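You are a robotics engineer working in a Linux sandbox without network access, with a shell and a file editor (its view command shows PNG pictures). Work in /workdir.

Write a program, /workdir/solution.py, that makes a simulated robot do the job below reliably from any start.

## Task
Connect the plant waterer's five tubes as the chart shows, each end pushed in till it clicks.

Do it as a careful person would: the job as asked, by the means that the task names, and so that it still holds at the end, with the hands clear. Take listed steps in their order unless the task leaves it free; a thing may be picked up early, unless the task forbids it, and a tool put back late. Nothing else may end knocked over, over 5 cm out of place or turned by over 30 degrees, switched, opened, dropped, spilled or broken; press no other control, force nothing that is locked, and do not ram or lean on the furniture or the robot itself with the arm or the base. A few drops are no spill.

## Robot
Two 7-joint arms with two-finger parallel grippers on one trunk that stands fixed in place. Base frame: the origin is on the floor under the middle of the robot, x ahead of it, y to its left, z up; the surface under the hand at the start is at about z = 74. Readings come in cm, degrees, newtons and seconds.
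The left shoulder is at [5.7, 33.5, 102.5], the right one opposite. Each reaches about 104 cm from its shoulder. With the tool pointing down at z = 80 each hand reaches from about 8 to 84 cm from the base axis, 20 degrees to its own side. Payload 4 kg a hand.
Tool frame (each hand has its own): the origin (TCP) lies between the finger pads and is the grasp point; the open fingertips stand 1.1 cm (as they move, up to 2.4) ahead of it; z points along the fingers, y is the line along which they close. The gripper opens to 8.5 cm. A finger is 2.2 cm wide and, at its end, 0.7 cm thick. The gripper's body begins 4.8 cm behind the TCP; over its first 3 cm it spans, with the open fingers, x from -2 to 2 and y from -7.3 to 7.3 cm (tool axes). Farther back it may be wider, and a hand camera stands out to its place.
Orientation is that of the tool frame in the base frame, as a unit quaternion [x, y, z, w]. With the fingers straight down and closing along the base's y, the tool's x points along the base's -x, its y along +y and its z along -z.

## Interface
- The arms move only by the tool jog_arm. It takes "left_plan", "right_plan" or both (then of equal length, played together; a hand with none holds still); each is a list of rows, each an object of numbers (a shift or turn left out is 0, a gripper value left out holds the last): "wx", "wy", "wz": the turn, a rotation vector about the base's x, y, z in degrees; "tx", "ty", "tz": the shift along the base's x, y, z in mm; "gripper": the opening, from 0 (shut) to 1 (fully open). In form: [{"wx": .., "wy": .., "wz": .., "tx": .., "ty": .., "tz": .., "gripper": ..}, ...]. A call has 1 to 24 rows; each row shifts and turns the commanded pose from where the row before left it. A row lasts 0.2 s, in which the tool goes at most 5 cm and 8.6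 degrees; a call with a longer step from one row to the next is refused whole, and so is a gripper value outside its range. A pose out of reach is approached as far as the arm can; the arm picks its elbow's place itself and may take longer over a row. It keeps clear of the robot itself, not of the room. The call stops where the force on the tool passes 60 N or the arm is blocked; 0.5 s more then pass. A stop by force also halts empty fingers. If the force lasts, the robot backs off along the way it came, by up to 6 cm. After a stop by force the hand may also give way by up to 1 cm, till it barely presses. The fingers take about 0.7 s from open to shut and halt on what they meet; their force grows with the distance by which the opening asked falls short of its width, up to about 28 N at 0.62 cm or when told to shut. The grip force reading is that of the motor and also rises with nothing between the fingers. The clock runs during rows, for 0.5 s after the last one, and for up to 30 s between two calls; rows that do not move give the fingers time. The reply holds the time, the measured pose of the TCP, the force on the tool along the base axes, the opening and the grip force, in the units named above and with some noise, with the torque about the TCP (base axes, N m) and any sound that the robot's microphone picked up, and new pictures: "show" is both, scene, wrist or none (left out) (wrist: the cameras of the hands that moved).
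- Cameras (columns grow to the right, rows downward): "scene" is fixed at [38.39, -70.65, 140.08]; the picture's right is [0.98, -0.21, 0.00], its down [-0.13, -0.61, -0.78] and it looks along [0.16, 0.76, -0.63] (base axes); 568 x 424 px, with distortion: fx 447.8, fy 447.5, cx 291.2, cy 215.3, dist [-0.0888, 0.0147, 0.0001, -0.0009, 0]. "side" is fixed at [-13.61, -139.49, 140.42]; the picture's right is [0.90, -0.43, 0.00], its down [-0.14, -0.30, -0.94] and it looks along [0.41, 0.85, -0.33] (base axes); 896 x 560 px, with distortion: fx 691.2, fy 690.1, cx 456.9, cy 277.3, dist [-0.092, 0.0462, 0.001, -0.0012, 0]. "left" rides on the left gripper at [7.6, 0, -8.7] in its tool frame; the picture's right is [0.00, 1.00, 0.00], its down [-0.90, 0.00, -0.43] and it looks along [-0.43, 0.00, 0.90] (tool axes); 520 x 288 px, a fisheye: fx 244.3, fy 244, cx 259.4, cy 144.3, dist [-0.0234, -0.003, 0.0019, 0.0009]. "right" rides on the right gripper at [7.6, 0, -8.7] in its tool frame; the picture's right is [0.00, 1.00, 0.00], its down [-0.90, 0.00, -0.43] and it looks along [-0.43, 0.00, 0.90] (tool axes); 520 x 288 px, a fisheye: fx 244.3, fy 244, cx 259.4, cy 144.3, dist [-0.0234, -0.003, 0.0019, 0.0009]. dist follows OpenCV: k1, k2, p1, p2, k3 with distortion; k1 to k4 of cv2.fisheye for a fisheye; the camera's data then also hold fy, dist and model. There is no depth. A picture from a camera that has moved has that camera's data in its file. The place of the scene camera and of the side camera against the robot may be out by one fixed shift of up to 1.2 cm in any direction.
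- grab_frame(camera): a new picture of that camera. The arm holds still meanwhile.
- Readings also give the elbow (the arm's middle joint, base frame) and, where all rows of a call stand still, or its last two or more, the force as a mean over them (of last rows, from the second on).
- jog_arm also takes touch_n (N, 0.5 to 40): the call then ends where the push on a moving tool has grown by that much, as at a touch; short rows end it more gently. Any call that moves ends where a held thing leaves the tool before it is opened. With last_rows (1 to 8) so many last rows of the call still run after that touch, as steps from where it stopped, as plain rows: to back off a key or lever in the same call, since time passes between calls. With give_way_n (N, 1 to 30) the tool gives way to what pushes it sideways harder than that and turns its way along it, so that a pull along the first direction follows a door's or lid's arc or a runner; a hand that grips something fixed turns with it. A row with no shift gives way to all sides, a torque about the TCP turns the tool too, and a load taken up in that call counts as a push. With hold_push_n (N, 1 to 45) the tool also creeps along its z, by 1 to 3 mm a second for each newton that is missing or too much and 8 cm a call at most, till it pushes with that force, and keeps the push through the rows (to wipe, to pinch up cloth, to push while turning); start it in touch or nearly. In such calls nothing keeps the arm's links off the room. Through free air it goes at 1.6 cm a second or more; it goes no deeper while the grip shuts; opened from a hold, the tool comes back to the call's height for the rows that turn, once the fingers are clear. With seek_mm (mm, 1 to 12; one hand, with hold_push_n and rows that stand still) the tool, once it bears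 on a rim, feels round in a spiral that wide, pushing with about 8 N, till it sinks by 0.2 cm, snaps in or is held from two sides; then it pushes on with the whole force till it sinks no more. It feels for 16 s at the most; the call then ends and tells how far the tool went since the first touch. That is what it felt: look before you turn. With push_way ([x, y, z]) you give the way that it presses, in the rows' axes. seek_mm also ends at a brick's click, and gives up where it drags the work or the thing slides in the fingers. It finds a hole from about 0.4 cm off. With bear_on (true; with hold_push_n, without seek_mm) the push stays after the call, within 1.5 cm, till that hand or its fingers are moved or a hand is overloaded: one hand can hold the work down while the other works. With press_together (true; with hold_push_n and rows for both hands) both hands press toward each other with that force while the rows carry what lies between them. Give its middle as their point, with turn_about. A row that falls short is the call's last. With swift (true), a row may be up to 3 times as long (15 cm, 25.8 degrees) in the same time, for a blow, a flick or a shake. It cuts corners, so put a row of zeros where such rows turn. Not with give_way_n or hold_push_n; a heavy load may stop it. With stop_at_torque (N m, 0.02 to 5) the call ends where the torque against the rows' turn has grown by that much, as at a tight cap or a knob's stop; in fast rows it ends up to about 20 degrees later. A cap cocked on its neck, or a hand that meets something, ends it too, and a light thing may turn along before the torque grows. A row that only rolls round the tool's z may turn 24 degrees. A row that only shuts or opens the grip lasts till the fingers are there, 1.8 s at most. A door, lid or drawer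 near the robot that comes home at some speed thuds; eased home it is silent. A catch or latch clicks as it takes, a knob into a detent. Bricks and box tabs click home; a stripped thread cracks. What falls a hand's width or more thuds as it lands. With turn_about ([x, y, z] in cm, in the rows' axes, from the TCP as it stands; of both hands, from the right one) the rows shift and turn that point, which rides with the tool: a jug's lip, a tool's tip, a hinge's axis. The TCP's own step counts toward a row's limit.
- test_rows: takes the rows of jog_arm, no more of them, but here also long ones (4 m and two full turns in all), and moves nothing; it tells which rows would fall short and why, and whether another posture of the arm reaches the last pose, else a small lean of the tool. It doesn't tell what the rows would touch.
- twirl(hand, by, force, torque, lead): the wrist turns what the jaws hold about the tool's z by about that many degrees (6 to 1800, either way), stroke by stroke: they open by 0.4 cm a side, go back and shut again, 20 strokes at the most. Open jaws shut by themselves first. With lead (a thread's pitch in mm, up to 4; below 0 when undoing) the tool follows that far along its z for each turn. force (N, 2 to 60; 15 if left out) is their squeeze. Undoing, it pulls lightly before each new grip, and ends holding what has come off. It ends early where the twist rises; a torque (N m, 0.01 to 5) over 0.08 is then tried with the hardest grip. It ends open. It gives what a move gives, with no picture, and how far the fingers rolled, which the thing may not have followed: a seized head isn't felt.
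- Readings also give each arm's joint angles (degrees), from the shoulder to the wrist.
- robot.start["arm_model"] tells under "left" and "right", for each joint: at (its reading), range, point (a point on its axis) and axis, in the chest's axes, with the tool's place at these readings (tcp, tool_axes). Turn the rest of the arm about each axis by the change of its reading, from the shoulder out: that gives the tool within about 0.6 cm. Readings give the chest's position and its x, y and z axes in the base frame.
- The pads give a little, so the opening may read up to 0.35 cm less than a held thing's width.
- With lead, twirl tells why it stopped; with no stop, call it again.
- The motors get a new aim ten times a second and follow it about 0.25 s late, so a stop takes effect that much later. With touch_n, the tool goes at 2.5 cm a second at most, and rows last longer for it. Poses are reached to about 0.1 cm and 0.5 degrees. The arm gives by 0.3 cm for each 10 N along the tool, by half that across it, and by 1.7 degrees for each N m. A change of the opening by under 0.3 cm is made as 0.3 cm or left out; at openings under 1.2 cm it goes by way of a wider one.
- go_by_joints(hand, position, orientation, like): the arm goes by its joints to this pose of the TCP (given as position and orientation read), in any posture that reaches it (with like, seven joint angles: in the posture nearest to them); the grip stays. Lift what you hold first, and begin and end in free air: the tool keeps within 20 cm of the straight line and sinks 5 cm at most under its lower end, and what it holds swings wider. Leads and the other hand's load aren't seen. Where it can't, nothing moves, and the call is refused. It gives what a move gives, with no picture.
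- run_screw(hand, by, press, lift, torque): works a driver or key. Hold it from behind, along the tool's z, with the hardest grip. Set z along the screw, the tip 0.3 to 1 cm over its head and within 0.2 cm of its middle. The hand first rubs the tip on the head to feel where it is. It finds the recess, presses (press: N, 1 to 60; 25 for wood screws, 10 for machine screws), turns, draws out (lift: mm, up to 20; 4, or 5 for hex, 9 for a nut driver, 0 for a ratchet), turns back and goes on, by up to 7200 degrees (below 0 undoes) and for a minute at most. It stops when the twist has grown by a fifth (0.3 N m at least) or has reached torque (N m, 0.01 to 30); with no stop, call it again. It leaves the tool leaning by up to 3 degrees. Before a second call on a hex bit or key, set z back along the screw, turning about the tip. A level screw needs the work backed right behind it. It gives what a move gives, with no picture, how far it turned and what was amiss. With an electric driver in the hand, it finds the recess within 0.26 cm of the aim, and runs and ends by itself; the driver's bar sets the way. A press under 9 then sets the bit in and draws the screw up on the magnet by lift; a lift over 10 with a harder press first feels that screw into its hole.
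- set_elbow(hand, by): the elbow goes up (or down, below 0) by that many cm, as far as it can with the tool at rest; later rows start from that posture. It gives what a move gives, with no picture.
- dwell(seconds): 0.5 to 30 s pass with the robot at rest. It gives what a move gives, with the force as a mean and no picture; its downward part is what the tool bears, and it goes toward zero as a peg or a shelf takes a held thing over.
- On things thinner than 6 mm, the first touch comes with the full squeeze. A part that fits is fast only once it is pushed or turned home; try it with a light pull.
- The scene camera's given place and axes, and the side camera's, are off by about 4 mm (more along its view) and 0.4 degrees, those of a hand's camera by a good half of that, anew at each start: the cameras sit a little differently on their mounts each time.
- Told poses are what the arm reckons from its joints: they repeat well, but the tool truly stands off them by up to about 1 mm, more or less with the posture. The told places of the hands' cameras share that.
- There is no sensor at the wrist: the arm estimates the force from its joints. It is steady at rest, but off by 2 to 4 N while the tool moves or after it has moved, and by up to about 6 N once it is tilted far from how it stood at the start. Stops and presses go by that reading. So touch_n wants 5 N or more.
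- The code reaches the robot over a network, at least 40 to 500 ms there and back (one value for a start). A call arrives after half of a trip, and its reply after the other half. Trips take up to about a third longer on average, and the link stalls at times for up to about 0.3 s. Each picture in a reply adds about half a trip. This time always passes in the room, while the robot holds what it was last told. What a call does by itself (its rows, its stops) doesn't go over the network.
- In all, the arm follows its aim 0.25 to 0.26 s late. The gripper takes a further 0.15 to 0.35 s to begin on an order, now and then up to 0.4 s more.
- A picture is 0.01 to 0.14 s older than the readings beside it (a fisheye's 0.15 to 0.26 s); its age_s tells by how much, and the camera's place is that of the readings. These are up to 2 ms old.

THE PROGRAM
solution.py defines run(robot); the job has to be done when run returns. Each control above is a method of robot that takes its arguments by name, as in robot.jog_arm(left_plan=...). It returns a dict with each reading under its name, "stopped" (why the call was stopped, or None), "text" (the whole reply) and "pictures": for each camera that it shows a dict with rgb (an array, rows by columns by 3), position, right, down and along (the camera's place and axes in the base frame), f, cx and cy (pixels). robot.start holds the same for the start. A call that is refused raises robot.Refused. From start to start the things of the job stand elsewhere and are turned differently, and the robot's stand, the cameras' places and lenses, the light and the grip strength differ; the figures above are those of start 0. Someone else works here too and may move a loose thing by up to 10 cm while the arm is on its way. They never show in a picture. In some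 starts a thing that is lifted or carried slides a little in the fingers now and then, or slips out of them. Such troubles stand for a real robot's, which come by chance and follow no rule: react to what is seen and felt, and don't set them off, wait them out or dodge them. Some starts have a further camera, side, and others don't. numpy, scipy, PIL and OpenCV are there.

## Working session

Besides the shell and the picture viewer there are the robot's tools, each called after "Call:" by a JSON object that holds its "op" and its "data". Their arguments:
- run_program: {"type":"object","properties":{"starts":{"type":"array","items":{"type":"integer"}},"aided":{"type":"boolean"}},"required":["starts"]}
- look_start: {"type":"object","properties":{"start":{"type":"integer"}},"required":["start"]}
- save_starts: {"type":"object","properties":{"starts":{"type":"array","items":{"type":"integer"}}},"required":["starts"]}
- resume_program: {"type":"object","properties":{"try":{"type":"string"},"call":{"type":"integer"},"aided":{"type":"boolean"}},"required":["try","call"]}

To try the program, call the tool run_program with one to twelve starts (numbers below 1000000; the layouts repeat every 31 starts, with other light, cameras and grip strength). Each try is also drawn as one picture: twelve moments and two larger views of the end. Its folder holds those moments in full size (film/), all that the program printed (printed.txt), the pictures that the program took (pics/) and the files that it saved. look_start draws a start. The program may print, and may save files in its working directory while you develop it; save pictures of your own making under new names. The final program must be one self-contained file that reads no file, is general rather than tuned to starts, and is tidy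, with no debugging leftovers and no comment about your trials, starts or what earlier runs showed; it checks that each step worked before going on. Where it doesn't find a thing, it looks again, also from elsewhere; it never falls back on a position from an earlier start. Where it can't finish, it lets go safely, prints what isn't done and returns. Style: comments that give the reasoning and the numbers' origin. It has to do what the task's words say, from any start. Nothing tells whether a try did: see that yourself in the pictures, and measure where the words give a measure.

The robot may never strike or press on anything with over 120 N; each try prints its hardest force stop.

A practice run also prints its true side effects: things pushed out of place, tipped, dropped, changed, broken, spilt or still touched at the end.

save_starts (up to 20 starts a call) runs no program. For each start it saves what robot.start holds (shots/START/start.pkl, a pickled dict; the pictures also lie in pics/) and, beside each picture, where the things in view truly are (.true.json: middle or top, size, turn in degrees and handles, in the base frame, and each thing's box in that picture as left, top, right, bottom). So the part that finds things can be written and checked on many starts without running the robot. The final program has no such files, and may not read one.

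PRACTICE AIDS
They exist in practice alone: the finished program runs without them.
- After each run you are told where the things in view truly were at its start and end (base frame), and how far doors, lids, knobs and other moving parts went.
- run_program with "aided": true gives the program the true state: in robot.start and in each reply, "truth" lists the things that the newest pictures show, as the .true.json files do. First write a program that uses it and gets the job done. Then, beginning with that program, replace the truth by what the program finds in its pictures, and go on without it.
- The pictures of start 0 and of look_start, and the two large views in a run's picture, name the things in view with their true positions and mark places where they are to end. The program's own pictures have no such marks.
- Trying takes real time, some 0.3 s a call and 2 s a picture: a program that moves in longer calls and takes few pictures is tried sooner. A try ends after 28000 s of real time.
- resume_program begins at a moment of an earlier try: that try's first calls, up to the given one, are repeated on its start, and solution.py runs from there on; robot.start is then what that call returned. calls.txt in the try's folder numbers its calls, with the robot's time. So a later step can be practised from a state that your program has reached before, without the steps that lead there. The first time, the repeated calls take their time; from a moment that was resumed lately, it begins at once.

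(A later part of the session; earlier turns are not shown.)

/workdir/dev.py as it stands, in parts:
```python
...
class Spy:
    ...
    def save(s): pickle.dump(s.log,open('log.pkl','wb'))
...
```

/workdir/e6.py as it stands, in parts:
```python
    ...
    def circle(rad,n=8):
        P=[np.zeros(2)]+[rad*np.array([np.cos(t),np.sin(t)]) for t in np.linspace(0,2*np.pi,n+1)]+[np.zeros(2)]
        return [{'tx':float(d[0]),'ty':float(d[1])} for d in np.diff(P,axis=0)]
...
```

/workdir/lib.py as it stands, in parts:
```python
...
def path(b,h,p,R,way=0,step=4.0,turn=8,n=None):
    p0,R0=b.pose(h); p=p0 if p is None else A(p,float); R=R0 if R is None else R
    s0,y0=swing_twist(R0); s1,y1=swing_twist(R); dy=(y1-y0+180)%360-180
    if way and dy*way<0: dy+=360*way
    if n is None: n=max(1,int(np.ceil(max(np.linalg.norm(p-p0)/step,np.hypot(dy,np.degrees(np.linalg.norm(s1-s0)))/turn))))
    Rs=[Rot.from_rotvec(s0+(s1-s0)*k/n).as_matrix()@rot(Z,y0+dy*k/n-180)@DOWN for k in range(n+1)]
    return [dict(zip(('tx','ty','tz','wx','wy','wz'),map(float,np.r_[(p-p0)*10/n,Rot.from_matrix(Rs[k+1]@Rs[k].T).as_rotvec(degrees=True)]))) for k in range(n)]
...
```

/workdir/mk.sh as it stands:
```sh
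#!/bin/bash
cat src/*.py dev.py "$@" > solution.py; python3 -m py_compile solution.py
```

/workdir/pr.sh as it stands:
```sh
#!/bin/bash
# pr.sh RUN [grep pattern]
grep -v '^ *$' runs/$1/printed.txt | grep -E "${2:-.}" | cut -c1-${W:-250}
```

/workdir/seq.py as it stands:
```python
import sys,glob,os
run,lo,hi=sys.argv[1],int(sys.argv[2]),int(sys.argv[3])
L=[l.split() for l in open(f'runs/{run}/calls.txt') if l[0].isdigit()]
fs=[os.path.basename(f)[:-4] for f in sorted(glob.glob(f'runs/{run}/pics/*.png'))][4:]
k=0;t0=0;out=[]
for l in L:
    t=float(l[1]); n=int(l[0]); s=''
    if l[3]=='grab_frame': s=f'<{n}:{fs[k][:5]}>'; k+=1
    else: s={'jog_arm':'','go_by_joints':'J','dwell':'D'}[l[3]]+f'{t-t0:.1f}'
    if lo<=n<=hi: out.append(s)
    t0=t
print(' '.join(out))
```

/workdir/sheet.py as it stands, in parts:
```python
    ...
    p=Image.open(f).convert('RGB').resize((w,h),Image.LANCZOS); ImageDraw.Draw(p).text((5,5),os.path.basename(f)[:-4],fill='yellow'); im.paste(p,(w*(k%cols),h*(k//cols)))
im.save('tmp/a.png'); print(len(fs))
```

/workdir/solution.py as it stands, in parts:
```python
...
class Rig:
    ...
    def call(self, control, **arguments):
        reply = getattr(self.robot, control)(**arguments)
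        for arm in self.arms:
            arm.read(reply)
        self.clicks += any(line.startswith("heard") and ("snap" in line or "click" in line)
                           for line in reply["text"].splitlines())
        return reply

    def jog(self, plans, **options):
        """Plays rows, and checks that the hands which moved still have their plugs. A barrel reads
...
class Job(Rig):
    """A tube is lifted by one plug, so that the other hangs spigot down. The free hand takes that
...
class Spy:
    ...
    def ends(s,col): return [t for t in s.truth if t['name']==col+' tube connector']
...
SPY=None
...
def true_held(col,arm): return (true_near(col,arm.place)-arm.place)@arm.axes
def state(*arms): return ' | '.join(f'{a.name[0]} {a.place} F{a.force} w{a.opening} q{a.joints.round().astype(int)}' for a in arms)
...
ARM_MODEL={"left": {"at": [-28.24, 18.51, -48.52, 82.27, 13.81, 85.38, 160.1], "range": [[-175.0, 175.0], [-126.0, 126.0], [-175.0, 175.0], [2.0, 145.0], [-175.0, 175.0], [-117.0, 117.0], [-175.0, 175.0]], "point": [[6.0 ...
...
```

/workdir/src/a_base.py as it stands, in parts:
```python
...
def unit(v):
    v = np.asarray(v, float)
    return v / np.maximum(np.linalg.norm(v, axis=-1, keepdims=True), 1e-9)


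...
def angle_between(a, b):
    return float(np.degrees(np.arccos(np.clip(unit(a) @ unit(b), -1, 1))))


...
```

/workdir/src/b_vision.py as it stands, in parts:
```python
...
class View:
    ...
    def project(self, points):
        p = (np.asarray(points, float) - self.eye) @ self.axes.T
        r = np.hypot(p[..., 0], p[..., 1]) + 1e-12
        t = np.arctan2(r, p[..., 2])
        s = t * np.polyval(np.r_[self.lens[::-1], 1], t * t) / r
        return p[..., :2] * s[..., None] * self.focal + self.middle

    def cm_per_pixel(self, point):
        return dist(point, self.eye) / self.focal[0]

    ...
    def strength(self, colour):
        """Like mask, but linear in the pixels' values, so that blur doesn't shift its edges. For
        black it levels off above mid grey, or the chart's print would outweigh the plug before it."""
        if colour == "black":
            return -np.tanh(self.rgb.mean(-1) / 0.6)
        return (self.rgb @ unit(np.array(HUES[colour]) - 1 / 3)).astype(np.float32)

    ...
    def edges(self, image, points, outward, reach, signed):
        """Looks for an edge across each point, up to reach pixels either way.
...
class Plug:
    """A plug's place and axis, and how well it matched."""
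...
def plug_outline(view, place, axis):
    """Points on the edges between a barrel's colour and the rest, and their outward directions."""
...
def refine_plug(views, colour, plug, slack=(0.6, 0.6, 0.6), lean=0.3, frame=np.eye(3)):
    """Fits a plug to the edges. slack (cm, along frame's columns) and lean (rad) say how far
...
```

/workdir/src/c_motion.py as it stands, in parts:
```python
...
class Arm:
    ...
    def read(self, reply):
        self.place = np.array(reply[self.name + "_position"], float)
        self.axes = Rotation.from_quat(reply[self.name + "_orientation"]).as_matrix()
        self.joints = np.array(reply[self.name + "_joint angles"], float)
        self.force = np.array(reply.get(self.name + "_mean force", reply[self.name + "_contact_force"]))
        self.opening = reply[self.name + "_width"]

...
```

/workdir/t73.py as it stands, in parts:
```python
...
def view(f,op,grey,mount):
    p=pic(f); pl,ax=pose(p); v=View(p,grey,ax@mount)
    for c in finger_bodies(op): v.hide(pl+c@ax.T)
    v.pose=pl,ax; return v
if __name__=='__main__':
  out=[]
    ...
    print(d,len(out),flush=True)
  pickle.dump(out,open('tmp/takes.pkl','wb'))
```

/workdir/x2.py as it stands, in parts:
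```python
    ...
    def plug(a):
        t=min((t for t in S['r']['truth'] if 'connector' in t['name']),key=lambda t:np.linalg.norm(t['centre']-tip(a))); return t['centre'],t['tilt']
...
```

```bash
cd /workdir && cat > t74.py <<'EOF'
exec(open('t73.py').read().split("if __name__")[0])
T=pickle.load(open('tmp/takes.pkl','rb'))
def fit2(views, colour, plug, slack=(0.6,0.6,0.6), swell=(0,0.3), lean=0.3, reaches=None):
    def outline(view, x): return plug_outline(view, x[:3], unit(x[3:]))
    def prior(x): return np.r_[(x[:3] - plug.place)/ slack, (x[3:] - plug.axis) / lean]
    first = max(2.5, 0.3 / views[0].cm_per_pixel(plug.place))
    images=[v.strength(colour) for v in views]
    x = np.r_[plug.place, plug.axis, swell[0]]
    for reach in reaches or (first,2.5,1.8):
        found = [v.edges(im, *outline(v, x[:-1]), reach, True) for v, im in zip(views, images)]
        steep = np.concatenate([f[2] for f in found])
        weight = np.minimum(steep / max(np.percentile(steep, 60), 0.02), 1)
        def misses(y):
            return np.concatenate([((v.project(outline(v, y[:-1])[0]) - pixels) * normal).sum(1) + y[-1]
                                   for v, (pixels, normal, _) in zip(views, found)])
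        for _ in range(2):
            trust = weight / np.sqrt(1 + (misses(x) / (0.35 * reach)) ** 2) / 0.5
            x = least_squares(lambda y: np.r_[misses(y) * trust, prior(y[:-1]), (y[-1]-swell[0]) / swell[1]], x, diff_step=1e-5, max_nfev=8).x
    return Plug(x[:3],x[3:6],float(np.mean((abs(misses(x)) < 1.0) & (weight > 0.3)))), x[-1]
R=[]
for t in T:
    vs=[view(f,o,t['grey'],t['mount']) for f,o in zip(t['files'],(8.5,8.5,4))]
    pl,ax=vs[2].pose; col=t['col']
    f,sw=fit2(vs[:2],col,Plug(t['place'],t['axis']))
    ray=unit(f.place-vs[2].eye); fr=np.array([ray,ax[:,1],np.cross(ray,ax[:,1])])
    a=refine_plug([vs[2]],col,f)
    b,_=fit2([vs[2]],col,f,swell=(sw,0.03))
    c,_=fit2([vs[2]],col,f,swell=(sw,0.03),slack=(2,2,2))
    j=refine_plug(vs,col,f)
    R.append((t['run'],os.path.basename(t['files'][2])[:5],col,f.score,sw,fr@(a.place-f.place),fr@(b.place-f.place),fr@(c.place-f.place),a.score,c.score,j.score,angle_between(a.axis,f.axis),(f.place-pl)@ax))
pickle.dump(R,open('tmp/nudge.pkl','wb'))
for k in (5,6,7):
    A=np.array([r[k] for r in R]); print(k,np.percentile(A,(1,5,50,95,99),axis=0).T)
print('sw',np.percentile([r[4] for r in R],(0,5,50,95,100)))
for r in sorted(R,key=lambda r:-np.linalg.norm(r[7]))[:25]: print(*[np.round(x,2) if not isinstance(x,str) else x for x in r])
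EOF
time python3 t74.py
```

```text
5 [[ 0.1   0.17  0.38  0.7   1.01]
 [-0.05 -0.03  0.02  0.08  0.1 ]
 [-0.11 -0.08 -0.02  0.04  0.07]]
6 [[-0.09  0.01  0.19  0.48  0.61]
 [-0.05 -0.03  0.02  0.08  0.1 ]
 [-0.11 -0.07 -0.01  0.05  0.07]]
7 [[-0.09  0.01  0.21  0.52  0.64]
 [-0.05 -0.03  0.02  0.08  0.1 ]
 [-0.11 -0.08 -0.01  0.05  0.07]]
sw [-1.35 -0.98 -0.37 -0.1   0.03]
039_start199 413_l black 0.94 -0.65 [-0.9   0.02  0.21] [-1.05  0.    0.24] [-1.77  0.03  0.29] 0.38 0.31 0.65 11.55 [0.23 0.06 2.08]
029_start168 413_l black 0.91 -0.72 [ 1.38  0.17 -0.17] [ 1.11  0.17 -0.15] [ 1.21  0.17 -0.16] 0.91 0.88 0.68 5.56 [0.25 0.04 2.12]
026_start128 304_r blue 1.0 -0.21 [ 0.54 -0.01 -0.03] [ 0.7  -0.01 -0.05] [ 0.73 -0.01 -0.05] 1.0 1.0 0.97 8.65 [0.18 0.08 2.04]
026_start128 225_r green 1.0 -0.33 [ 0.49 -0.03 -0.04] [ 0.66 -0.02 -0.05] [ 0.68 -0.02 -0.06] 1.0 1.0 0.97 11.54 [0.19 0.03 2.1 ]
029_start171 299_r blue 1.0 -0.18 [ 0.41  0.03 -0.1 ] [ 0.63  0.03 -0.12] [ 0.66  0.03 -0.13] 0.97 0.88 0.94 12.82 [ 0.15 -0.15  2.15]
026_start132 304_r blue 0.98 -0.3 [ 0.59  0.   -0.1 ] [ 0.59  0.   -0.1 ] [ 0.63  0.   -0.1 ] 1.0 1.0 0.99 9.84 [0.17 0.02 2.24]
039_start185 305_r blue 0.98 -0.37 [ 0.42  0.   -0.07] [ 0.58  0.   -0.07] [ 0.62  0.   -0.07] 0.91 0.84 0.96 10.67 [ 0.15 -0.05  2.2 ]
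039_start191 222_r green 1.0 -0.39 [ 0.66  0.01 -0.05] [ 0.58  0.01 -0.04] [ 0.62  0.01 -0.05] 1.0 1.0 1.0 8.23 [0.34 0.1  2.1 ]
029_start176 301_r blue 1.0 -0.15 [ 0.41 -0.03 -0.03] [ 0.54 -0.02 -0.04] [ 0.62 -0.02 -0.05] 0.97 0.97 0.99 5.17 [0.28 0.04 2.08]
026_start129 325_l blue 1.0 -0.35 [ 0.54  0.02 -0.02] [ 0.5   0.02 -0.02] [ 0.61  0.02 -0.03] 0.84 0.84 0.9 5.85 [ 0.27 -0.01  2.16]
039_start206 225_r green 1.0 -0.44 [ 0.62 -0.01 -0.12] [ 0.57 -0.01 -0.11] [ 0.6  -0.01 -0.12] 0.94 0.94 0.95 14.39 [ 0.32 -0.02  2.08]
026_start138 304_r blue 1.0 -0.26 [ 0.39 -0.02 -0.05] [ 0.55 -0.02 -0.07] [ 0.59 -0.02 -0.07] 0.94 0.94 0.99 8.27 [ 0.29 -0.06  2.12]
039_start185 226_r green 1.0 -0.45 [ 0.51 -0.   -0.08] [ 0.55 -0.   -0.09] [ 0.58 -0.   -0.09] 1.0 1.0 1.0 11.05 [ 0.17 -0.1   2.14]
039_start199 381_r black 0.89 -0.98 [ 0.19  0.1  -0.01] [-0.47  0.09 -0.01] [-0.58  0.1  -0.01] 0.34 0.34 0.61 8.28 [ 0.3  -0.05  2.11]
029_start157 228_r green 1.0 -0.4 [ 0.42 -0.05 -0.07] [ 0.54 -0.05 -0.08] [ 0.56 -0.05 -0.08] 1.0 0.97 0.98 14.01 [ 0.24 -0.03  2.16]
039_start184 225_r green 1.0 -0.29 [ 0.42  0.01 -0.04] [ 0.53  0.01 -0.05] [ 0.56  0.01 -0.05] 1.0 1.0 1.0 5.11 [0.17 0.07 2.18]
029_start168 382_r black 0.97 -1.33 [0.37 0.19 0.01] [-0.38  0.17  0.04] [-0.54  0.17  0.05] 0.34 0.38 0.66 14.6 [ 0.32 -0.05  2.12]
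039_start184 432_r blue 1.0 -0.17 [ 0.28  0.02 -0.05] [ 0.49  0.02 -0.06] [ 0.53  0.02 -0.07] 1.0 0.97 0.97 5.4 [0.21 0.04 2.18]
029_start171 317_l blue 0.95 -0.64 [ 0.64  0.07 -0.08] [ 0.49  0.07 -0.07] [ 0.52  0.07 -0.08] 1.0 1.0 0.96 7.99 [ 0.25 -0.07  2.11]
039_start179 240_l blue 1.0 -0.39 [ 0.55  0.08 -0.02] [ 0.49  0.08 -0.02] [ 0.52  0.08 -0.02] 0.84 0.84 0.91 9.11 [ 0.24 -0.09  2.08]
039_start191 300_r blue 0.98 -0.26 [ 0.39 -0.05 -0.09] [ 0.48 -0.04 -0.1 ] [ 0.52 -0.04 -0.1 ] 0.84 0.81 0.82 7.79 [0.27 0.08 2.13]
026_start133 223_r green 1.0 -0.23 [ 0.35  0.01 -0.01] [ 0.5   0.01 -0.02] [ 0.53  0.01 -0.02] 1.0 1.0 1.0 4.86 [0.32 0.11 2.1 ]
029_start161 319_l blue 1.0 -0.43 [ 0.59  0.02 -0.06] [ 0.47  0.02 -0.05] [ 0.52  0.02 -0.06] 0.88 0.88 0.94 8.23 [0.29 0.07 2.08]
029_start155 299_r blue 1.0 -0.16 [ 0.38  0.08 -0.02] [ 0.47  0.08 -0.03] [ 0.51  0.08 -0.03] 0.94 0.91 0.89 4.95 [0.28 0.03 2.13]
029_start170 302_r green 1.0 -0.42 [ 0.41  0.01 -0.04] [ 0.47  0.01 -0.05] [ 0.51  0.01 -0.06] 1.0 1.0 0.99 9.09 [ 0.14 -0.08  2.31]
real	1m47.113s
user	1m46.921s
sys	0m0.360s
```

```bash
cd /workdir && cat > t75.py <<'EOF'
exec(open('t73.py').read().split("if __name__")[0])
R=pickle.load(open('tmp/nudge.pkl','rb')); T=pickle.load(open('tmp/takes.pkl','rb'))
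print('by joint score')
idx=sorted(range(len(R)),key=lambda i:R[i][10])[:16]
for i in idx: print(*[np.round(x,2) if not isinstance(x,str) else x for x in R[i][:6]+R[i][8:12]])
print('by present dist')
for r in sorted(R,key=lambda r:-np.linalg.norm(r[5]))[:10]: print(*[np.round(x,2) if not isinstance(x,str) else x for x in r[:6]+r[8:12]])
ims=[]
for i in idx[:12]:
    t=T[i]; vs=[view(f,o,t['grey'],t['mount']) for f,o in zip(t['files'],(8.5,8.5,4))]
    im=np.array(Image.open(t['files'][2]).convert('RGB')); v=vs[2]
    px=v.project(plug_outline(v,t['place'],t['axis'])[0]); c=v.project(t['place']).astype(int)
    x0,y0=c[0]-45,max(c[1]-55,0)
    im=cv2.resize(im[y0:y0+110,x0:x0+90],None,fx=3,fy=3,interpolation=cv2.INTER_CUBIC)
    for p in px: cv2.circle(im,tuple(((p-[x0,y0]+0.5)*3).astype(int)),1,(255,0,255),-1)
    cv2.putText(im,t['run'][-3:]+' '+R[i][1]+' %.2f'%R[i][10],(3,14),0,0.5,(255,255,255),1)
    ims.append(im)
Image.fromarray(np.vstack([np.hstack(ims[k:k+4]) for k in (0,4,8)])).save('tmp/a.png')
EOF
python3 t75.py
```

```text
by joint score
039_start199 381_r black 0.89 -0.98 [ 0.19  0.1  -0.01] 0.34 0.34 0.61 8.28
039_start199 413_l black 0.94 -0.65 [-0.9   0.02  0.21] 0.38 0.31 0.65 11.55
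029_start168 382_r black 0.97 -1.33 [0.37 0.19 0.01] 0.34 0.38 0.66 14.6
029_start168 413_l black 0.91 -0.72 [ 1.38  0.17 -0.17] 0.91 0.88 0.68 5.56
026_start125 399_l black 0.8 -0.57 [ 0.34 -0.02  0.31] 0.88 0.88 0.73 5.01
026_start128 142_l yellow 1.0 -0.11 [ 0.34 -0.13 -0.04] 0.94 0.94 0.78 1.53
039_start184 054_l red 1.0 -0.15 [0.08 0.09 0.05] 1.0 1.0 0.78 0.64
026_start127 422_l blue 0.92 -0.4 [ 0.54  0.07 -0.05] 0.75 0.75 0.79 5.75
039_start187 318_l blue 0.98 -0.39 [ 0.5   0.11 -0.06] 0.91 0.97 0.79 7.11
039_start199 055_l red 0.98 -0.1 [ 0.19  0.09 -0.02] 0.97 0.97 0.79 2.9
026_start143 163_r yellow 0.97 -0.27 [0.19 0.07 0.07] 0.94 1.0 0.8 0.35
039_start184 527_l black 0.91 -0.56 [ 0.45  0.07 -0.03] 0.91 0.94 0.81 3.57
026_start132 054_l red 1.0 -0.18 [ 0.14  0.08 -0.01] 0.97 0.97 0.82 1.38
029_start173 320_l blue 0.98 -0.32 [ 0.38  0.09 -0.06] 0.88 0.91 0.82 4.98
039_start182 076_r red 0.97 -0.39 [ 0.29  0.09 -0.01] 1.0 1.0 0.82 0.33
039_start191 300_r blue 0.98 -0.26 [ 0.39 -0.05 -0.09] 0.84 0.81 0.82 7.79
by present dist
029_start168 413_l black 0.91 -0.72 [ 1.38  0.17 -0.17] 0.91 0.88 0.68 5.56
029_start171 378_r black 0.98 -1.35 [ 1.07  0.01 -0.08] 0.97 0.94 0.98 11.53
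039_start197 382_r black 1.0 -1.25 [ 1.06  0.01 -0.11] 0.91 0.91 0.99 7.31
039_start185 382_r black 0.94 -1.23 [ 1.05  0.04 -0.06] 0.84 0.84 0.92 1.36
029_start157 386_r black 1.0 -1.21 [ 0.99  0.01 -0.07] 1.0 1.0 1.0 12.31
029_start170 223_r black 0.97 -1.17 [ 0.98  0.07 -0.09] 0.81 0.81 0.93 10.94
029_start168 395_r black 0.95 -1.22 [ 0.92  0.03 -0.08] 0.97 0.94 0.93 4.77
039_start199 413_l black 0.94 -0.65 [-0.9   0.02  0.21] 0.38 0.31 0.65 11.55
039_start206 383_r black 0.98 -1.32 [ 0.89 -0.02 -0.15] 1.0 0.97 0.98 14.47
029_start175 383_r black 1.0 -1.22 [ 0.87 -0.   -0.07] 1.0 0.94 0.97 8.09
```

View /workdir/tmp/a.png

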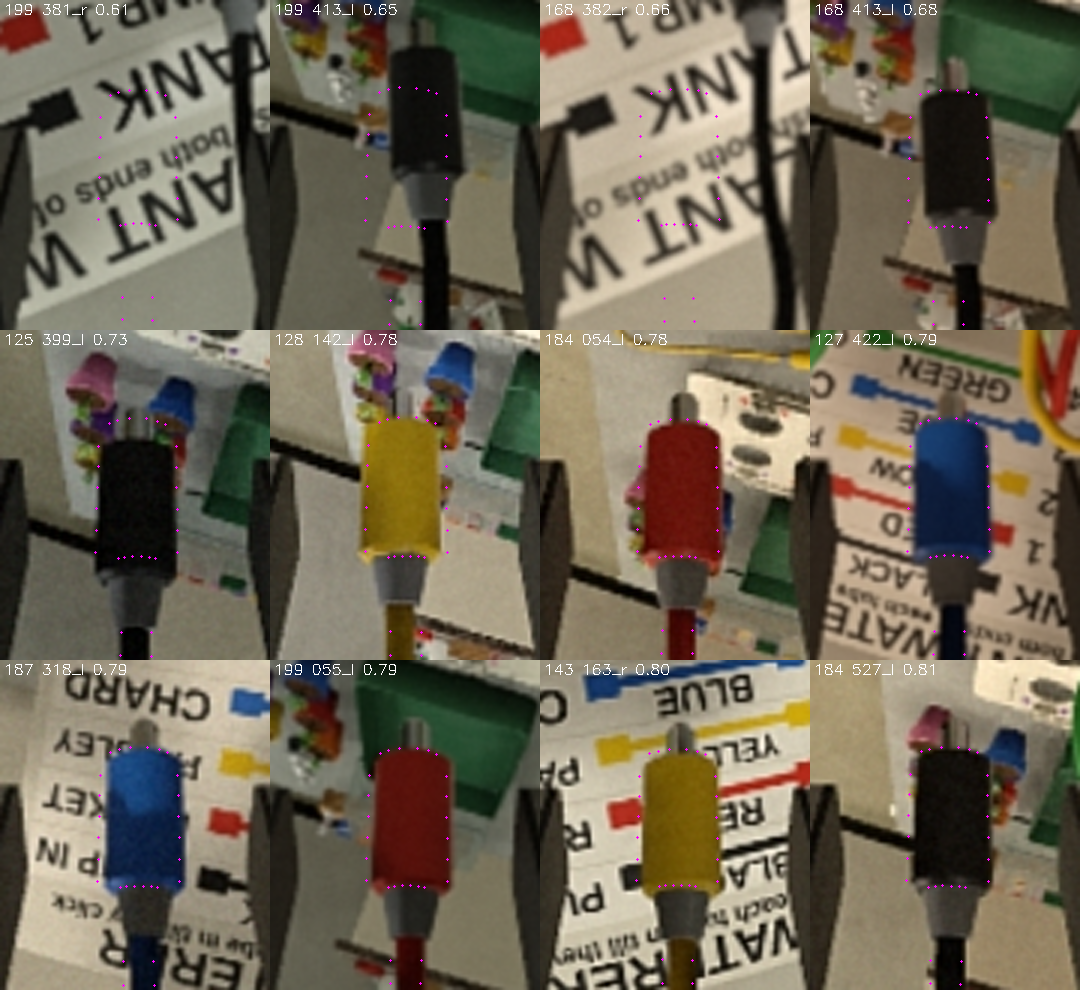

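```bash
cd /workdir && python3 t72.py; cat runs/040_start184/printed.txt | cut -c1-260 | head -30; cat probe.py | head -40; python3 - <<'EOF'
import pickle,numpy as np
R=pickle.load(open('tmp/nudge.pkl','rb'))
print(np.round(sorted(r[8] for r in R)[:20],2)); print(np.round(sorted(r[10] for r in R)[:30],2))
EOF
```

```text
177
tcp z, est z, w, x0, z0, x1, z1
0 [76.59 74.65  1.35 -1.77  1.82 -1.71  1.77]
5 [76.64 74.67  1.39 -0.32  1.94 -0.34  1.88]
50 [76.71 74.7   1.4  -0.19  2.   -0.2   1.98]
95 [76.8  74.73  1.41 -0.04  2.09 -0.05  2.12]
100 [77.16 75.43  1.41  0.05  2.37  0.16  2.32]
027_start23/p [77.1  75.05  1.35 -0.7   2.37 -0.82  2.32]
025_start112/ [76.88 74.69  1.39 -0.14  2.18 -0.12  2.3 ]
028_start23/p [76.96 75.01  1.41 -0.4   2.24 -0.39  2.3 ]
027_start23/p [76.91 74.7   1.41 -0.13  2.21 -0.2   2.16]
027_start20/p [77.16 75.43  1.35 -0.26  2.15 -0.22  2.14]
024_start103/ [76.87 74.69  1.4  -0.06  2.17 -0.08  2.13]
024_start18/p [76.79 74.73  1.39 -0.23  2.09 -0.29  2.12]
027_start23/p [76.77 74.72  1.41 -0.19  2.07 -0.2   2.12]
   [0 0] NEW pot holder [ 56.  -44.   75.8]
@ of: [260.0, -110.0]
chest position: [-0.0, -0.0, 102.47]
chest axes: [[1.0, 0.0, 0.0], [0.0, 1.0, 0.0], [0.0, 0.0, 1.0]]
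@ 565.0 held [-0.49  0.03  2.43] w 1.31 [([49.7, -4.0, 102.3], 18), ([41.6, 0.3, 118.9], 60)] None
@ 566.8 held [-0.48  0.03  2.44] w 1.31 [([49.7, -4.0, 102.3], 18), ([41.6, 0.3, 118.9], 60)] None
@ 568.4 held [-9.25  3.04 41.64] w 0.0 [([52.5, -4.3, 80.2], 29), ([53.6, -3.1, 80.6], 8)] None
@ 570.1 held [-9.25  3.04 41.63] w 0.0 [([52.5, -4.3, 80.2], 29), ([53.6, -3.1, 80.6], 8)] None
@ 571.8 held [-9.25  3.04 41.63] w 0.0 [([52.5, -4.3, 80.2], 29), ([53.6, -3.1, 80.6], 8)] None
@ 576.9 held [-9.25  3.04 41.63] w 0.0 [([52.5, -4.3, 80.2], 29), ([53.6, -3.1, 80.6], 8)] None
@ 582.1 held [-9.25  3.05 41.63] w 0.0 [([52.5, -4.3, 80.2], 29), ([53.6, -3.1, 80.6], 8)] None
@ 587.3 held [-9.25  3.05 41.63] w 0.0 [([52.5, -4.3, 80.2], 29), ([53.6, -3.1, 80.6], 8)] None
.                                                                                                                                                                                                                                                                   
real 48 sim 587.3 calls 16

def _run(robot):
    robot.start.setdefault('arm_model', ARM_MODEL)
    job=Job(robot); arm=job.left
    print('@',robot.start['text'][-120:])
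    for k in range(8):
        r=robot.grab_frame(camera='left'); job.call('dwell',seconds=0.5 if k<5 else 4)
        E=SPY.ends('blue')
        print('@',SPY.t,'held',true_held('blue',arm),'w',arm.opening,[(e['centre'],e['tilt']) for e in E],r['stopped'])
[0.34 0.34 0.38 0.69 0.72 0.72 0.72 0.75 0.75 0.75 0.75 0.75 0.78 0.78
 0.78 0.78 0.81 0.81 0.81 0.81]
[0.61 0.65 0.66 0.68 0.73 0.78 0.78 0.79 0.79 0.79 0.8  0.81 0.82 0.82
 0.82 0.82 0.83 0.84 0.85 0.85 0.85 0.85 0.86 0.86 0.86 0.86 0.86 0.88
 0.88 0.89]
```

```bash
cd /workdir && python3 seq.py 039_start184 235 275; cat runs/039_start184/printed.txt; W=230 ./pr.sh 027_start23 'near|picked|grasps' | head -40
```

```text
1.7 <236:276_l> 1.7 <238:278_l> 2.2 7.7 <241:282_l> 3.7 1.3 1.8 5.2 2.8 2.2 J11.7 1.3 1.8 D2.8 <252:294_r> 0.9 1.1 D2.8 <256:298_r> 1.5 <258:300_r> 2.4 1.7 2.4 J2.5 1.2 J10.5 1.7 <266:309_l> J4.2 1.2 J13.6 1.2 <271:314_r> J14.0 1.1 J13.1 1.7
blue tube: the right hand met something
blue tube: the left hand has no hold of the plug
blue tube: the left hand met something
blue tube: the plug is no longer there
blue tube: no plug lies there within reach
Not done: the green tube isn't seen in both of its ports.
[0 0s] layout 23 [('late', 'green'), ('near', 'black')]
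[19 47s] grasps [(array([ 50., -15.]), 90, (0.0, 2.8), 0.0), (array([ 50., -15.]), 90, (0.0, 1.9), 0.3), (array([ 50., -15.]), 90, (-1.2, 1.9), 0.6), (array([ 50., -15.]), 90, (1.2, 1.9), 0.6), (array([ 50., -10.]), 90, (0.0, 2.8)
[22 57s] near 0.0 2.8 [ 50.5  -14.84  74.7 ] [ 50.54 -14.81  74.73] [ 1.    0.02 -0.02] 1.0 true [ 50.8 -14.7  74.7]
[24 63s] picked r [ 50.57 -14.75  76.68] F[-2.08 -0.11 -0.32] w1.41 q[ -8  57 -51  97  53  54 117] [-0. -0.  2.] [-0.25  0.04  1.98]
[91 182s] grasps [(array([ 46., -23.]), 90, (0.0, 2.8), 0.3), (array([ 47., -19.]), 90, (0.0, 2.8), 0.4), (array([ 46., -23.]), 90, (0.0, 1.9), 0.6), (array([ 47., -19.]), 90, (0.0, 1.9), 0.7), (array([ 46., -23.]), 90, (-1.2, 1.9
[94 192s] near 0.0 2.8 [ 46.45 -23.09  74.69] [ 46.48 -23.03  74.72] [ 0.99 -0.13 -0.02] 0.97 true [ 46.7 -22.9  74.7]
[96 198s] picked r [ 46.46 -23.03  76.69] F[-1.91  0.52 -0.78] w1.41 q[-18  51 -50 112  59  45 106] [ 0. -0.  2.] [-0.17  0.07  2.  ]
[164 345s] grasps [(array([42., 32.]), 90, (0.0, 2.8), 0.3), (array([42., 32.]), 90, (0.0, 1.9), 0.6), (array([42., 32.]), 55, (0.0, 2.8), 0.7), (array([42., 32.]), 90, (-1.2, 1.9), 0.9), (array([42., 32.]), 45, (0.0, 2.8), 0.9)]
[167 355s] near 0.0 2.8 [41.55 32.06 74.69] [41.62 32.1  74.72] [0.95 0.3  0.03] 0.94 true [41.8 32.3 74.7]
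[169 360s] picked l [41.68 32.08 76.77] F[0.99 1.45 1.59] w1.41 q[-25  42 -37 122  47  33 116] [0. 0. 2.] [-0.19  0.08  2.07]
[238 496s] grasps [(array([44., 23.]), 90, (0.0, 2.8), 0.8), (array([44., 23.]), 90, (0.0, 1.9), 1.2), (array([44., 23.]), 90, (1.2, 1.9), 1.2), (array([44., 18.]), 90, (-2.4, 1.9), 1.3), (array([44., 23.]), 90, (2.4, 1.9), 1.4)]
[241 507s] near 0.0 2.8 [43.79 22.69 74.69] [43.89 22.76 74.7 ] [0.99 0.05 0.12] 0.89 true [44.1 22.9 74.7]
[243 512s] picked l [44.04 22.64 76.91] F[ 1.41 -0.25  3.62] w1.41 q[-13  46 -41 114  46  40 119] [0. 0. 2.] [-0.13  0.06  2.21]
[292 602s] INJECT near black right [45.92 13.64 88.02]
[379 766s] grasps [(array([52., 22.]), 90, (-2.4, 1.9), 0.9), (array([50., 18.]), 90, (1.2, 1.9), 1.2), (array([50., 18.]), 55, (1.2, 1.9), 1.3), (array([50., 18.]), 90, (2.4, 1.9), 1.4), (array([50., 18.]), 55, (2.4, 1.9), 1.5)]
[382 776s] near -2.4 1.9 [52.2  21.62 74.7 ] [52.16 21.7  75.05] [ 0.88 -0.46 -0.05] 0.94 true [52.5 21.6 74.7]
[385 783s] picked l [52.26 21.73 77.1 ] F[ 1.83 -1.34  2.11] w1.35 q[-14  56 -48  96  50  55 152] [ 0. -0.  2.] [-0.7   0.03  2.37]
[463 936s] grasps []
[487 1008s] grasps [(array([ 58., -12.]), 35.0, (0.0, 2.8), 1.6), (array([ 58., -12.]), 35.0, (0.0, 2.8), 1.7), (array([ 58., -12.]), 35.0, (0.0, 1.9), 1.8), (array([ 58., -12.]), 35.0, (0.0, 1.9), 2.0), (array([ 58., -12.]), 35.0
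[491 1021s] near 0.0 2.8 [ 58.13 -12.22  82.67] [ 58.15 -12.25  82.55] [ 0.25 -0.39 -0.88] 0.75 true [ 58.4 -12.3  82.6]
[493 1026s] picked r [ 57.15 -12.31  84.44] F[-0.4   0.9   1.41] w1.41 q[ -4  42 -44 116 102  33 129] [ 0.25 -0.    2.1 ] [0.11 0.07 2.12]
[521 1097s] grasps [(array([42., 16.]), 90, (0.0, 2.8), 0.2), (array([42., 16.]), 90, (0.0, 1.9), 0.5), (array([42., 16.]), 55, (0.0, 2.8), 0.5), (array([42., 16.]), 45, (0.0, 2.8), 0.7), (array([42., 16.]), 55, (0.0, 1.9), 0.8)]
[524 1107s] near 0.0 2.8 [42.01 16.43 74.71] [42.04 16.33 74.71] [-0.88 -0.43 -0.19] 0.86 true [41.9 16.2 74.8]
[526 1112s] picked l [41.73 16.18 76.72] F[ 1.24  0.73 -0.67] w1.35 q[   6   43  -36  120   63   36 -116] [-0. -0.  2.] [-0.09 -0.02  1.93]
[648 1338s] grasps [(array([45., 21.]), 45, (0.0, 2.8), 0.3), (array([45., 21.]), 35, (0.0, 2.8), 0.4), (array([45., 21.]), 55, (0.0, 2.8), 0.5), (array([45., 21.]), 45, (0.0, 1.9), 0.6), (array([45., 21.]), 35, (0.0, 1.9), 0.7)]
[652 1358s] near 0.0 2.8 [44.69 20.99 75.24] [44.53 21.04 74.75] [-0.01  0.77 -0.64] 0.73 true [44.6 21.2 75.3]
[654 1363s] picked l [44.54 21.18 77.14] F[ 1.01 -0.46 -0.1 ] w1.41 q[  -4   46  -40  111   51   46 -156] [-0.43  0.    2.33] [-0.22 -0.04  1.83]
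```

```bash
cd /workdir && python3 seq.py 039_start184 15 30; python3 seq.py 039_start184 88 100;  python3 seq.py 039_start184 160 175; python3 - <<'EOF'
from PIL import Image
import numpy as np
d='runs/039_start184/pics/'
a=[Image.open(d+n+'_left.png').convert('RGB') for n in ('276','278','282')]
im=Image.new('RGB',(1040,288+576))
im.paste(a[0],(0,0)); im.paste(a[1],(520,0)); im.paste(a[2].resize((1040,576),Image.BICUBIC),(0,288)); im.save('tmp/a.png')
EOF
```

```text
2.3 2.1 <17:021_r> 1.7 <19:023_r> 2.4 7.7 <22:028_r> 4.0 1.4 1.7 2.0 3.0 2.6 J12.3 1.2
J2.2 1.2 <90:113_r> 1.7 <92:115_r> 2.5 7.7 <95:119_r> 4.0 1.3 1.7 2.3 3.0
J15.2 1.3 1.9 <163:197_l> 1.8 <165:199_l> 2.6 7.7 <168:202_l> 4.0 1.3 1.8 1.2 3.0 2.1 J12.3
```

View /workdir/tmp/a.png

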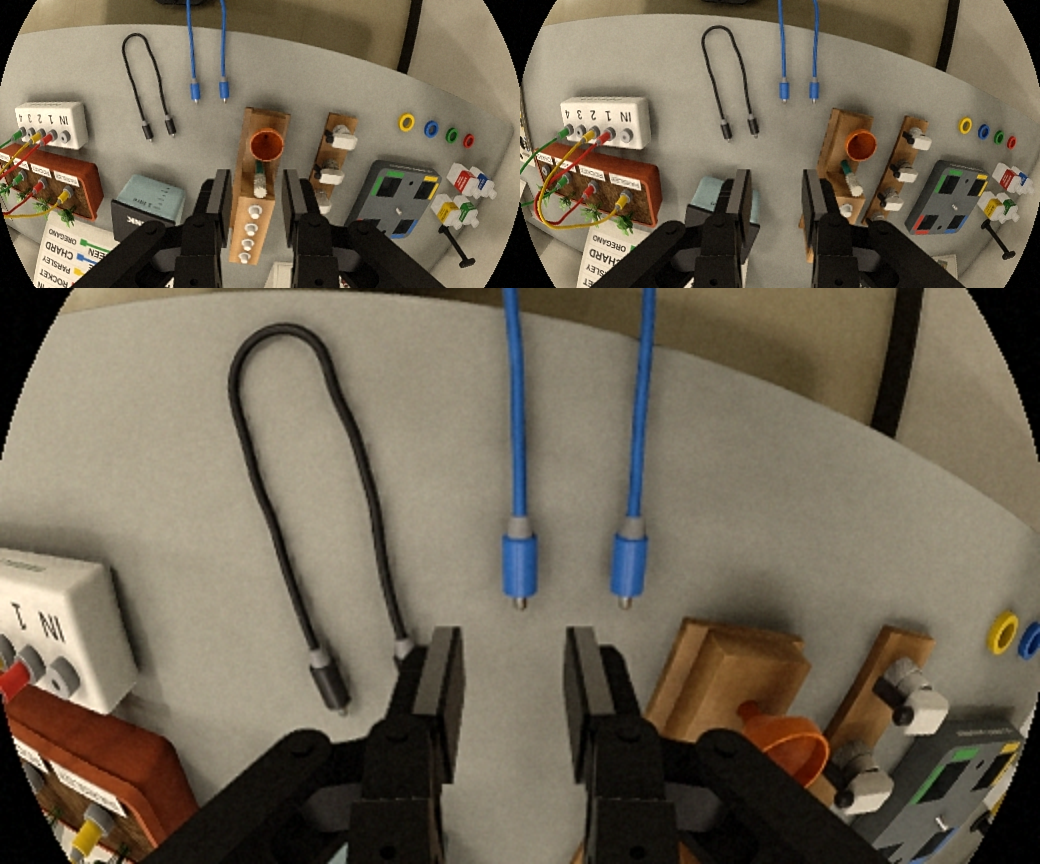

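```bash
cd /workdir && cp probe.py probe2.py && cat > probe.py <<'EOF'

def _run(robot):
    robot.start.setdefault('arm_model', ARM_MODEL)
    print('@',robot.start['text'].replace('\n',' | ')[:900])
    job=Job(robot); arm=job.left
    def show(tag,r=None):
        robot.grab_frame(camera='left'); job.call('dwell',seconds=0.5)
        print('@',tag,state(arm),'held',true_held('blue',arm),[(e['centre'],e['tilt']) for e in SPY.ends('blue')],r and r['stopped'])
    show('start')
    robot.grab_frame(camera='scene')
    for k in range(2):
        r=job.jog({arm:[{'tz':-1.0}]*3},touch_n=10); print('@',arm.place,arm.force); show('down',r)
    robot.grab_frame(camera='scene')
    r=job.jog({arm:[{'gripper':0.0}]}); show('grip',r)
EOF
cat pb.sh; ./pb.sh 0; tail -5 solution.py
```

```text
#!/bin/bash
( cat probe_head.py; echo "ERR=$1"; cat probe.py ) > probe_all.py; ./mk.sh probe_all.py
    robot.grab_frame(camera='scene')
    for k in range(2):
        r=job.jog({arm:[{'tz':-1.0}]*3},touch_n=10); print('@',arm.place,arm.force); show('down',r)
    robot.grab_frame(camera='scene')
    r=job.jog({arm:[{'gripper':0.0}]}); show('grip',r)
```

Call:
{"op": "resume_program", "data": {"try": "039_start184", "call": 242, "aided": true}}

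```text
start 184: the program ran to its end; ended at 549 s after 13 calls; force stops 0; side effects: wt blue tube b is still touched; picture: runs/041_start184/film.png
truly, at the start (base frame, cm): blue tube middle [32.5, 29.5, 74.3]; blue tube connector middle [41.3, 33.5, 74.7], turned -79.0 degrees; blue tube connector middle [42.2, 29.2, 74.7], turned -79.0 degrees; black tube middle [40.5, 20.1, 74.4]; black tube connector middle [48.5, 25.5, 74.7], turned -69.0 degrees; black tube connector middle [50.0, 21.4, 74.7], turned -69.0 degrees; green tube middle [41.7, 12.8, 74.4]; green tube connector middle [51.1, 14.9, 74.7], turned -91.0 degrees; green tube connector middle [51.0, 10.4, 74.7], turned -91.0 degrees; red tube middle [32.2, -15.8, 74.3]; red tube connector middle [41.2, -12.1, 74.7], turned -81.0 degrees; red tube connector middle [41.8, -16.5, 74.7], turned -81.0 degrees; yellow tube middle [42.1, -31.2, 74.4]; yellow tube connector middle [50.1, -25.6, 74.7], turned -68.0 degrees; yellow tube connector middle [51.7, -29.7, 74.7], turned -68.0 degrees; dip tube middle [55.2, 40.5, 79.9], turned 90.0 degrees
truly, at the end (base frame, cm): blue tube middle [32.5, 29.5, 74.3]; blue tube connector middle [41.3, 33.5, 74.7], turned -79.0 degrees; blue tube connector middle [42.2, 29.1, 74.7], turned -79.0 degrees; black tube middle [40.5, 20.1, 74.4]; black tube connector middle [48.5, 25.5, 74.7], turned -69.0 degrees; black tube connector middle [50.0, 21.4, 74.7], turned -69.0 degrees; green tube middle [57.0, -10.5, 91.0]; green tube connector middle [52.8, -9.9, 80.7], turned -27.0 degrees; green tube connector middle [62.7, -11.6, 82.9], turned -1.0 degrees; red tube middle [56.9, -1.4, 90.7]; red tube connector middle [51.9, 1.5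, 80.7], turned 71.0 degrees; red tube connector middle [62.6, -3.4, 82.9], turned 41.0 degrees; yellow tube middle [56.8, 0.5, 90.8]; yellow tube connector middle [52.2, -2.3, 80.7], turned 67.0 degrees; yellow tube connector middle [62.4, 4.7, 82.9], turned 35.0 degrees; mini funnel middle [46.2, 40.5, 78.0], turned 90.0 degrees
                                                                                                                                                                                                                                                                                                                                                                                                                                                                                                                                                                                                                                                                                                                                                                                                                                                                                                                                                                                                                                                                                                                                                                                                                                                                                                                                                                                                                                                                                                                                                                                                                                                                                                                                                                                                                                                                                                                                                                                                                                                                                                                                                   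                                                                                                                                                                                                                                                                                                                                                                                                                     
real 24 sim 548.6 calls 13
```

```bash
cd /workdir && cut -c1-900 runs/041_start184/printed.txt | grep '@'; ls runs/041_start184/pics | tail
```

```text
@ time_s: 537.0 | left_position: [41.74, 29.04, 77.17] | left_orientation: [-0.101, 0.995, 0.0, -0.006] | left_contact_force: [2.1, 0.4, -0.9] | left_ft_torque: [0.0, 0.34, 0.04] | left_width: 2.76 | left_finger_force: 0.2 | left_joint angles: [-23.7, 43.8, -42.9, 121.0, 51.8, 36.6, 112.3] | left_elbow: [32.08, 45.2, 133.19] | right_position: [42.0, -26.98, 113.98] | right_orientation: [-0.684, 0.709, 0.119, 0.125] | right_contact_force: [-2.8, 0.5, 1.8] | right_ft_torque: [-0.09, -0.5, -0.23] | right_width: 8.49 | right_finger_force: 0.1 | right_joint angles: [-63.0, 19.4, -77.4, 84.7, -0.3, 85.6, -104.8] | right_elbow: [11.18, -45.4, 142.4] | left joints allow a turn about the tool's z of: [80.0, -360.0] | chest position: [-0.0, -0.0, 102.47] | chest axes: [[1.0, 0.0, 0.0], [0.0, 1.0, 0.0], [0.0, 0.0, 1.0]]
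@ start l [41.73 29.05 77.18] F[ 2.17  0.38 -0.84] w2.76 q[-24  44 -43 121  52  37 112] held [-0.52  0.05  2.48] [([41.3, 33.5, 74.7], 90), ([42.2, 29.2, 74.7], 90)] None
@ [41.74 29.03 76.9 ] [ 0.3  1.1 -1.1]
@ down l [41.74 29.04 76.91] F[ 0.23  0.91 -1.13] w2.76 q[-23  44 -42 121  52  36 112] held [-0.5   0.06  2.21] [([41.3, 33.5, 74.7], 90), ([42.2, 29.2, 74.7], 90)] None
@ [41.7  29.08 76.53] [ 1.4  0.3 -0.7]
@ down l [41.71 29.07 76.56] F[ 1.42  0.26 -0.73] w2.76 q[-23  44 -42 121  53  36 111] held [-0.52  0.03  1.85] [([41.3, 33.5, 74.7], 90), ([42.2, 29.2, 74.7], 90)] None
@ grip l [41.7  29.06 76.55] F[ 1.4   0.24 -0.8 ] w1.4 q[-23  44 -42 121  53  36 111] held [-0.52 -0.06  1.84] [([41.3, 33.5, 74.7], 90), ([42.2, 29.1, 74.7], 90)] None
287_scene.json
287_scene.png
289_left.json
289_left.png
292_left.json
292_left.png
294_scene.json
294_scene.png
296_left.json
296_left.png
```

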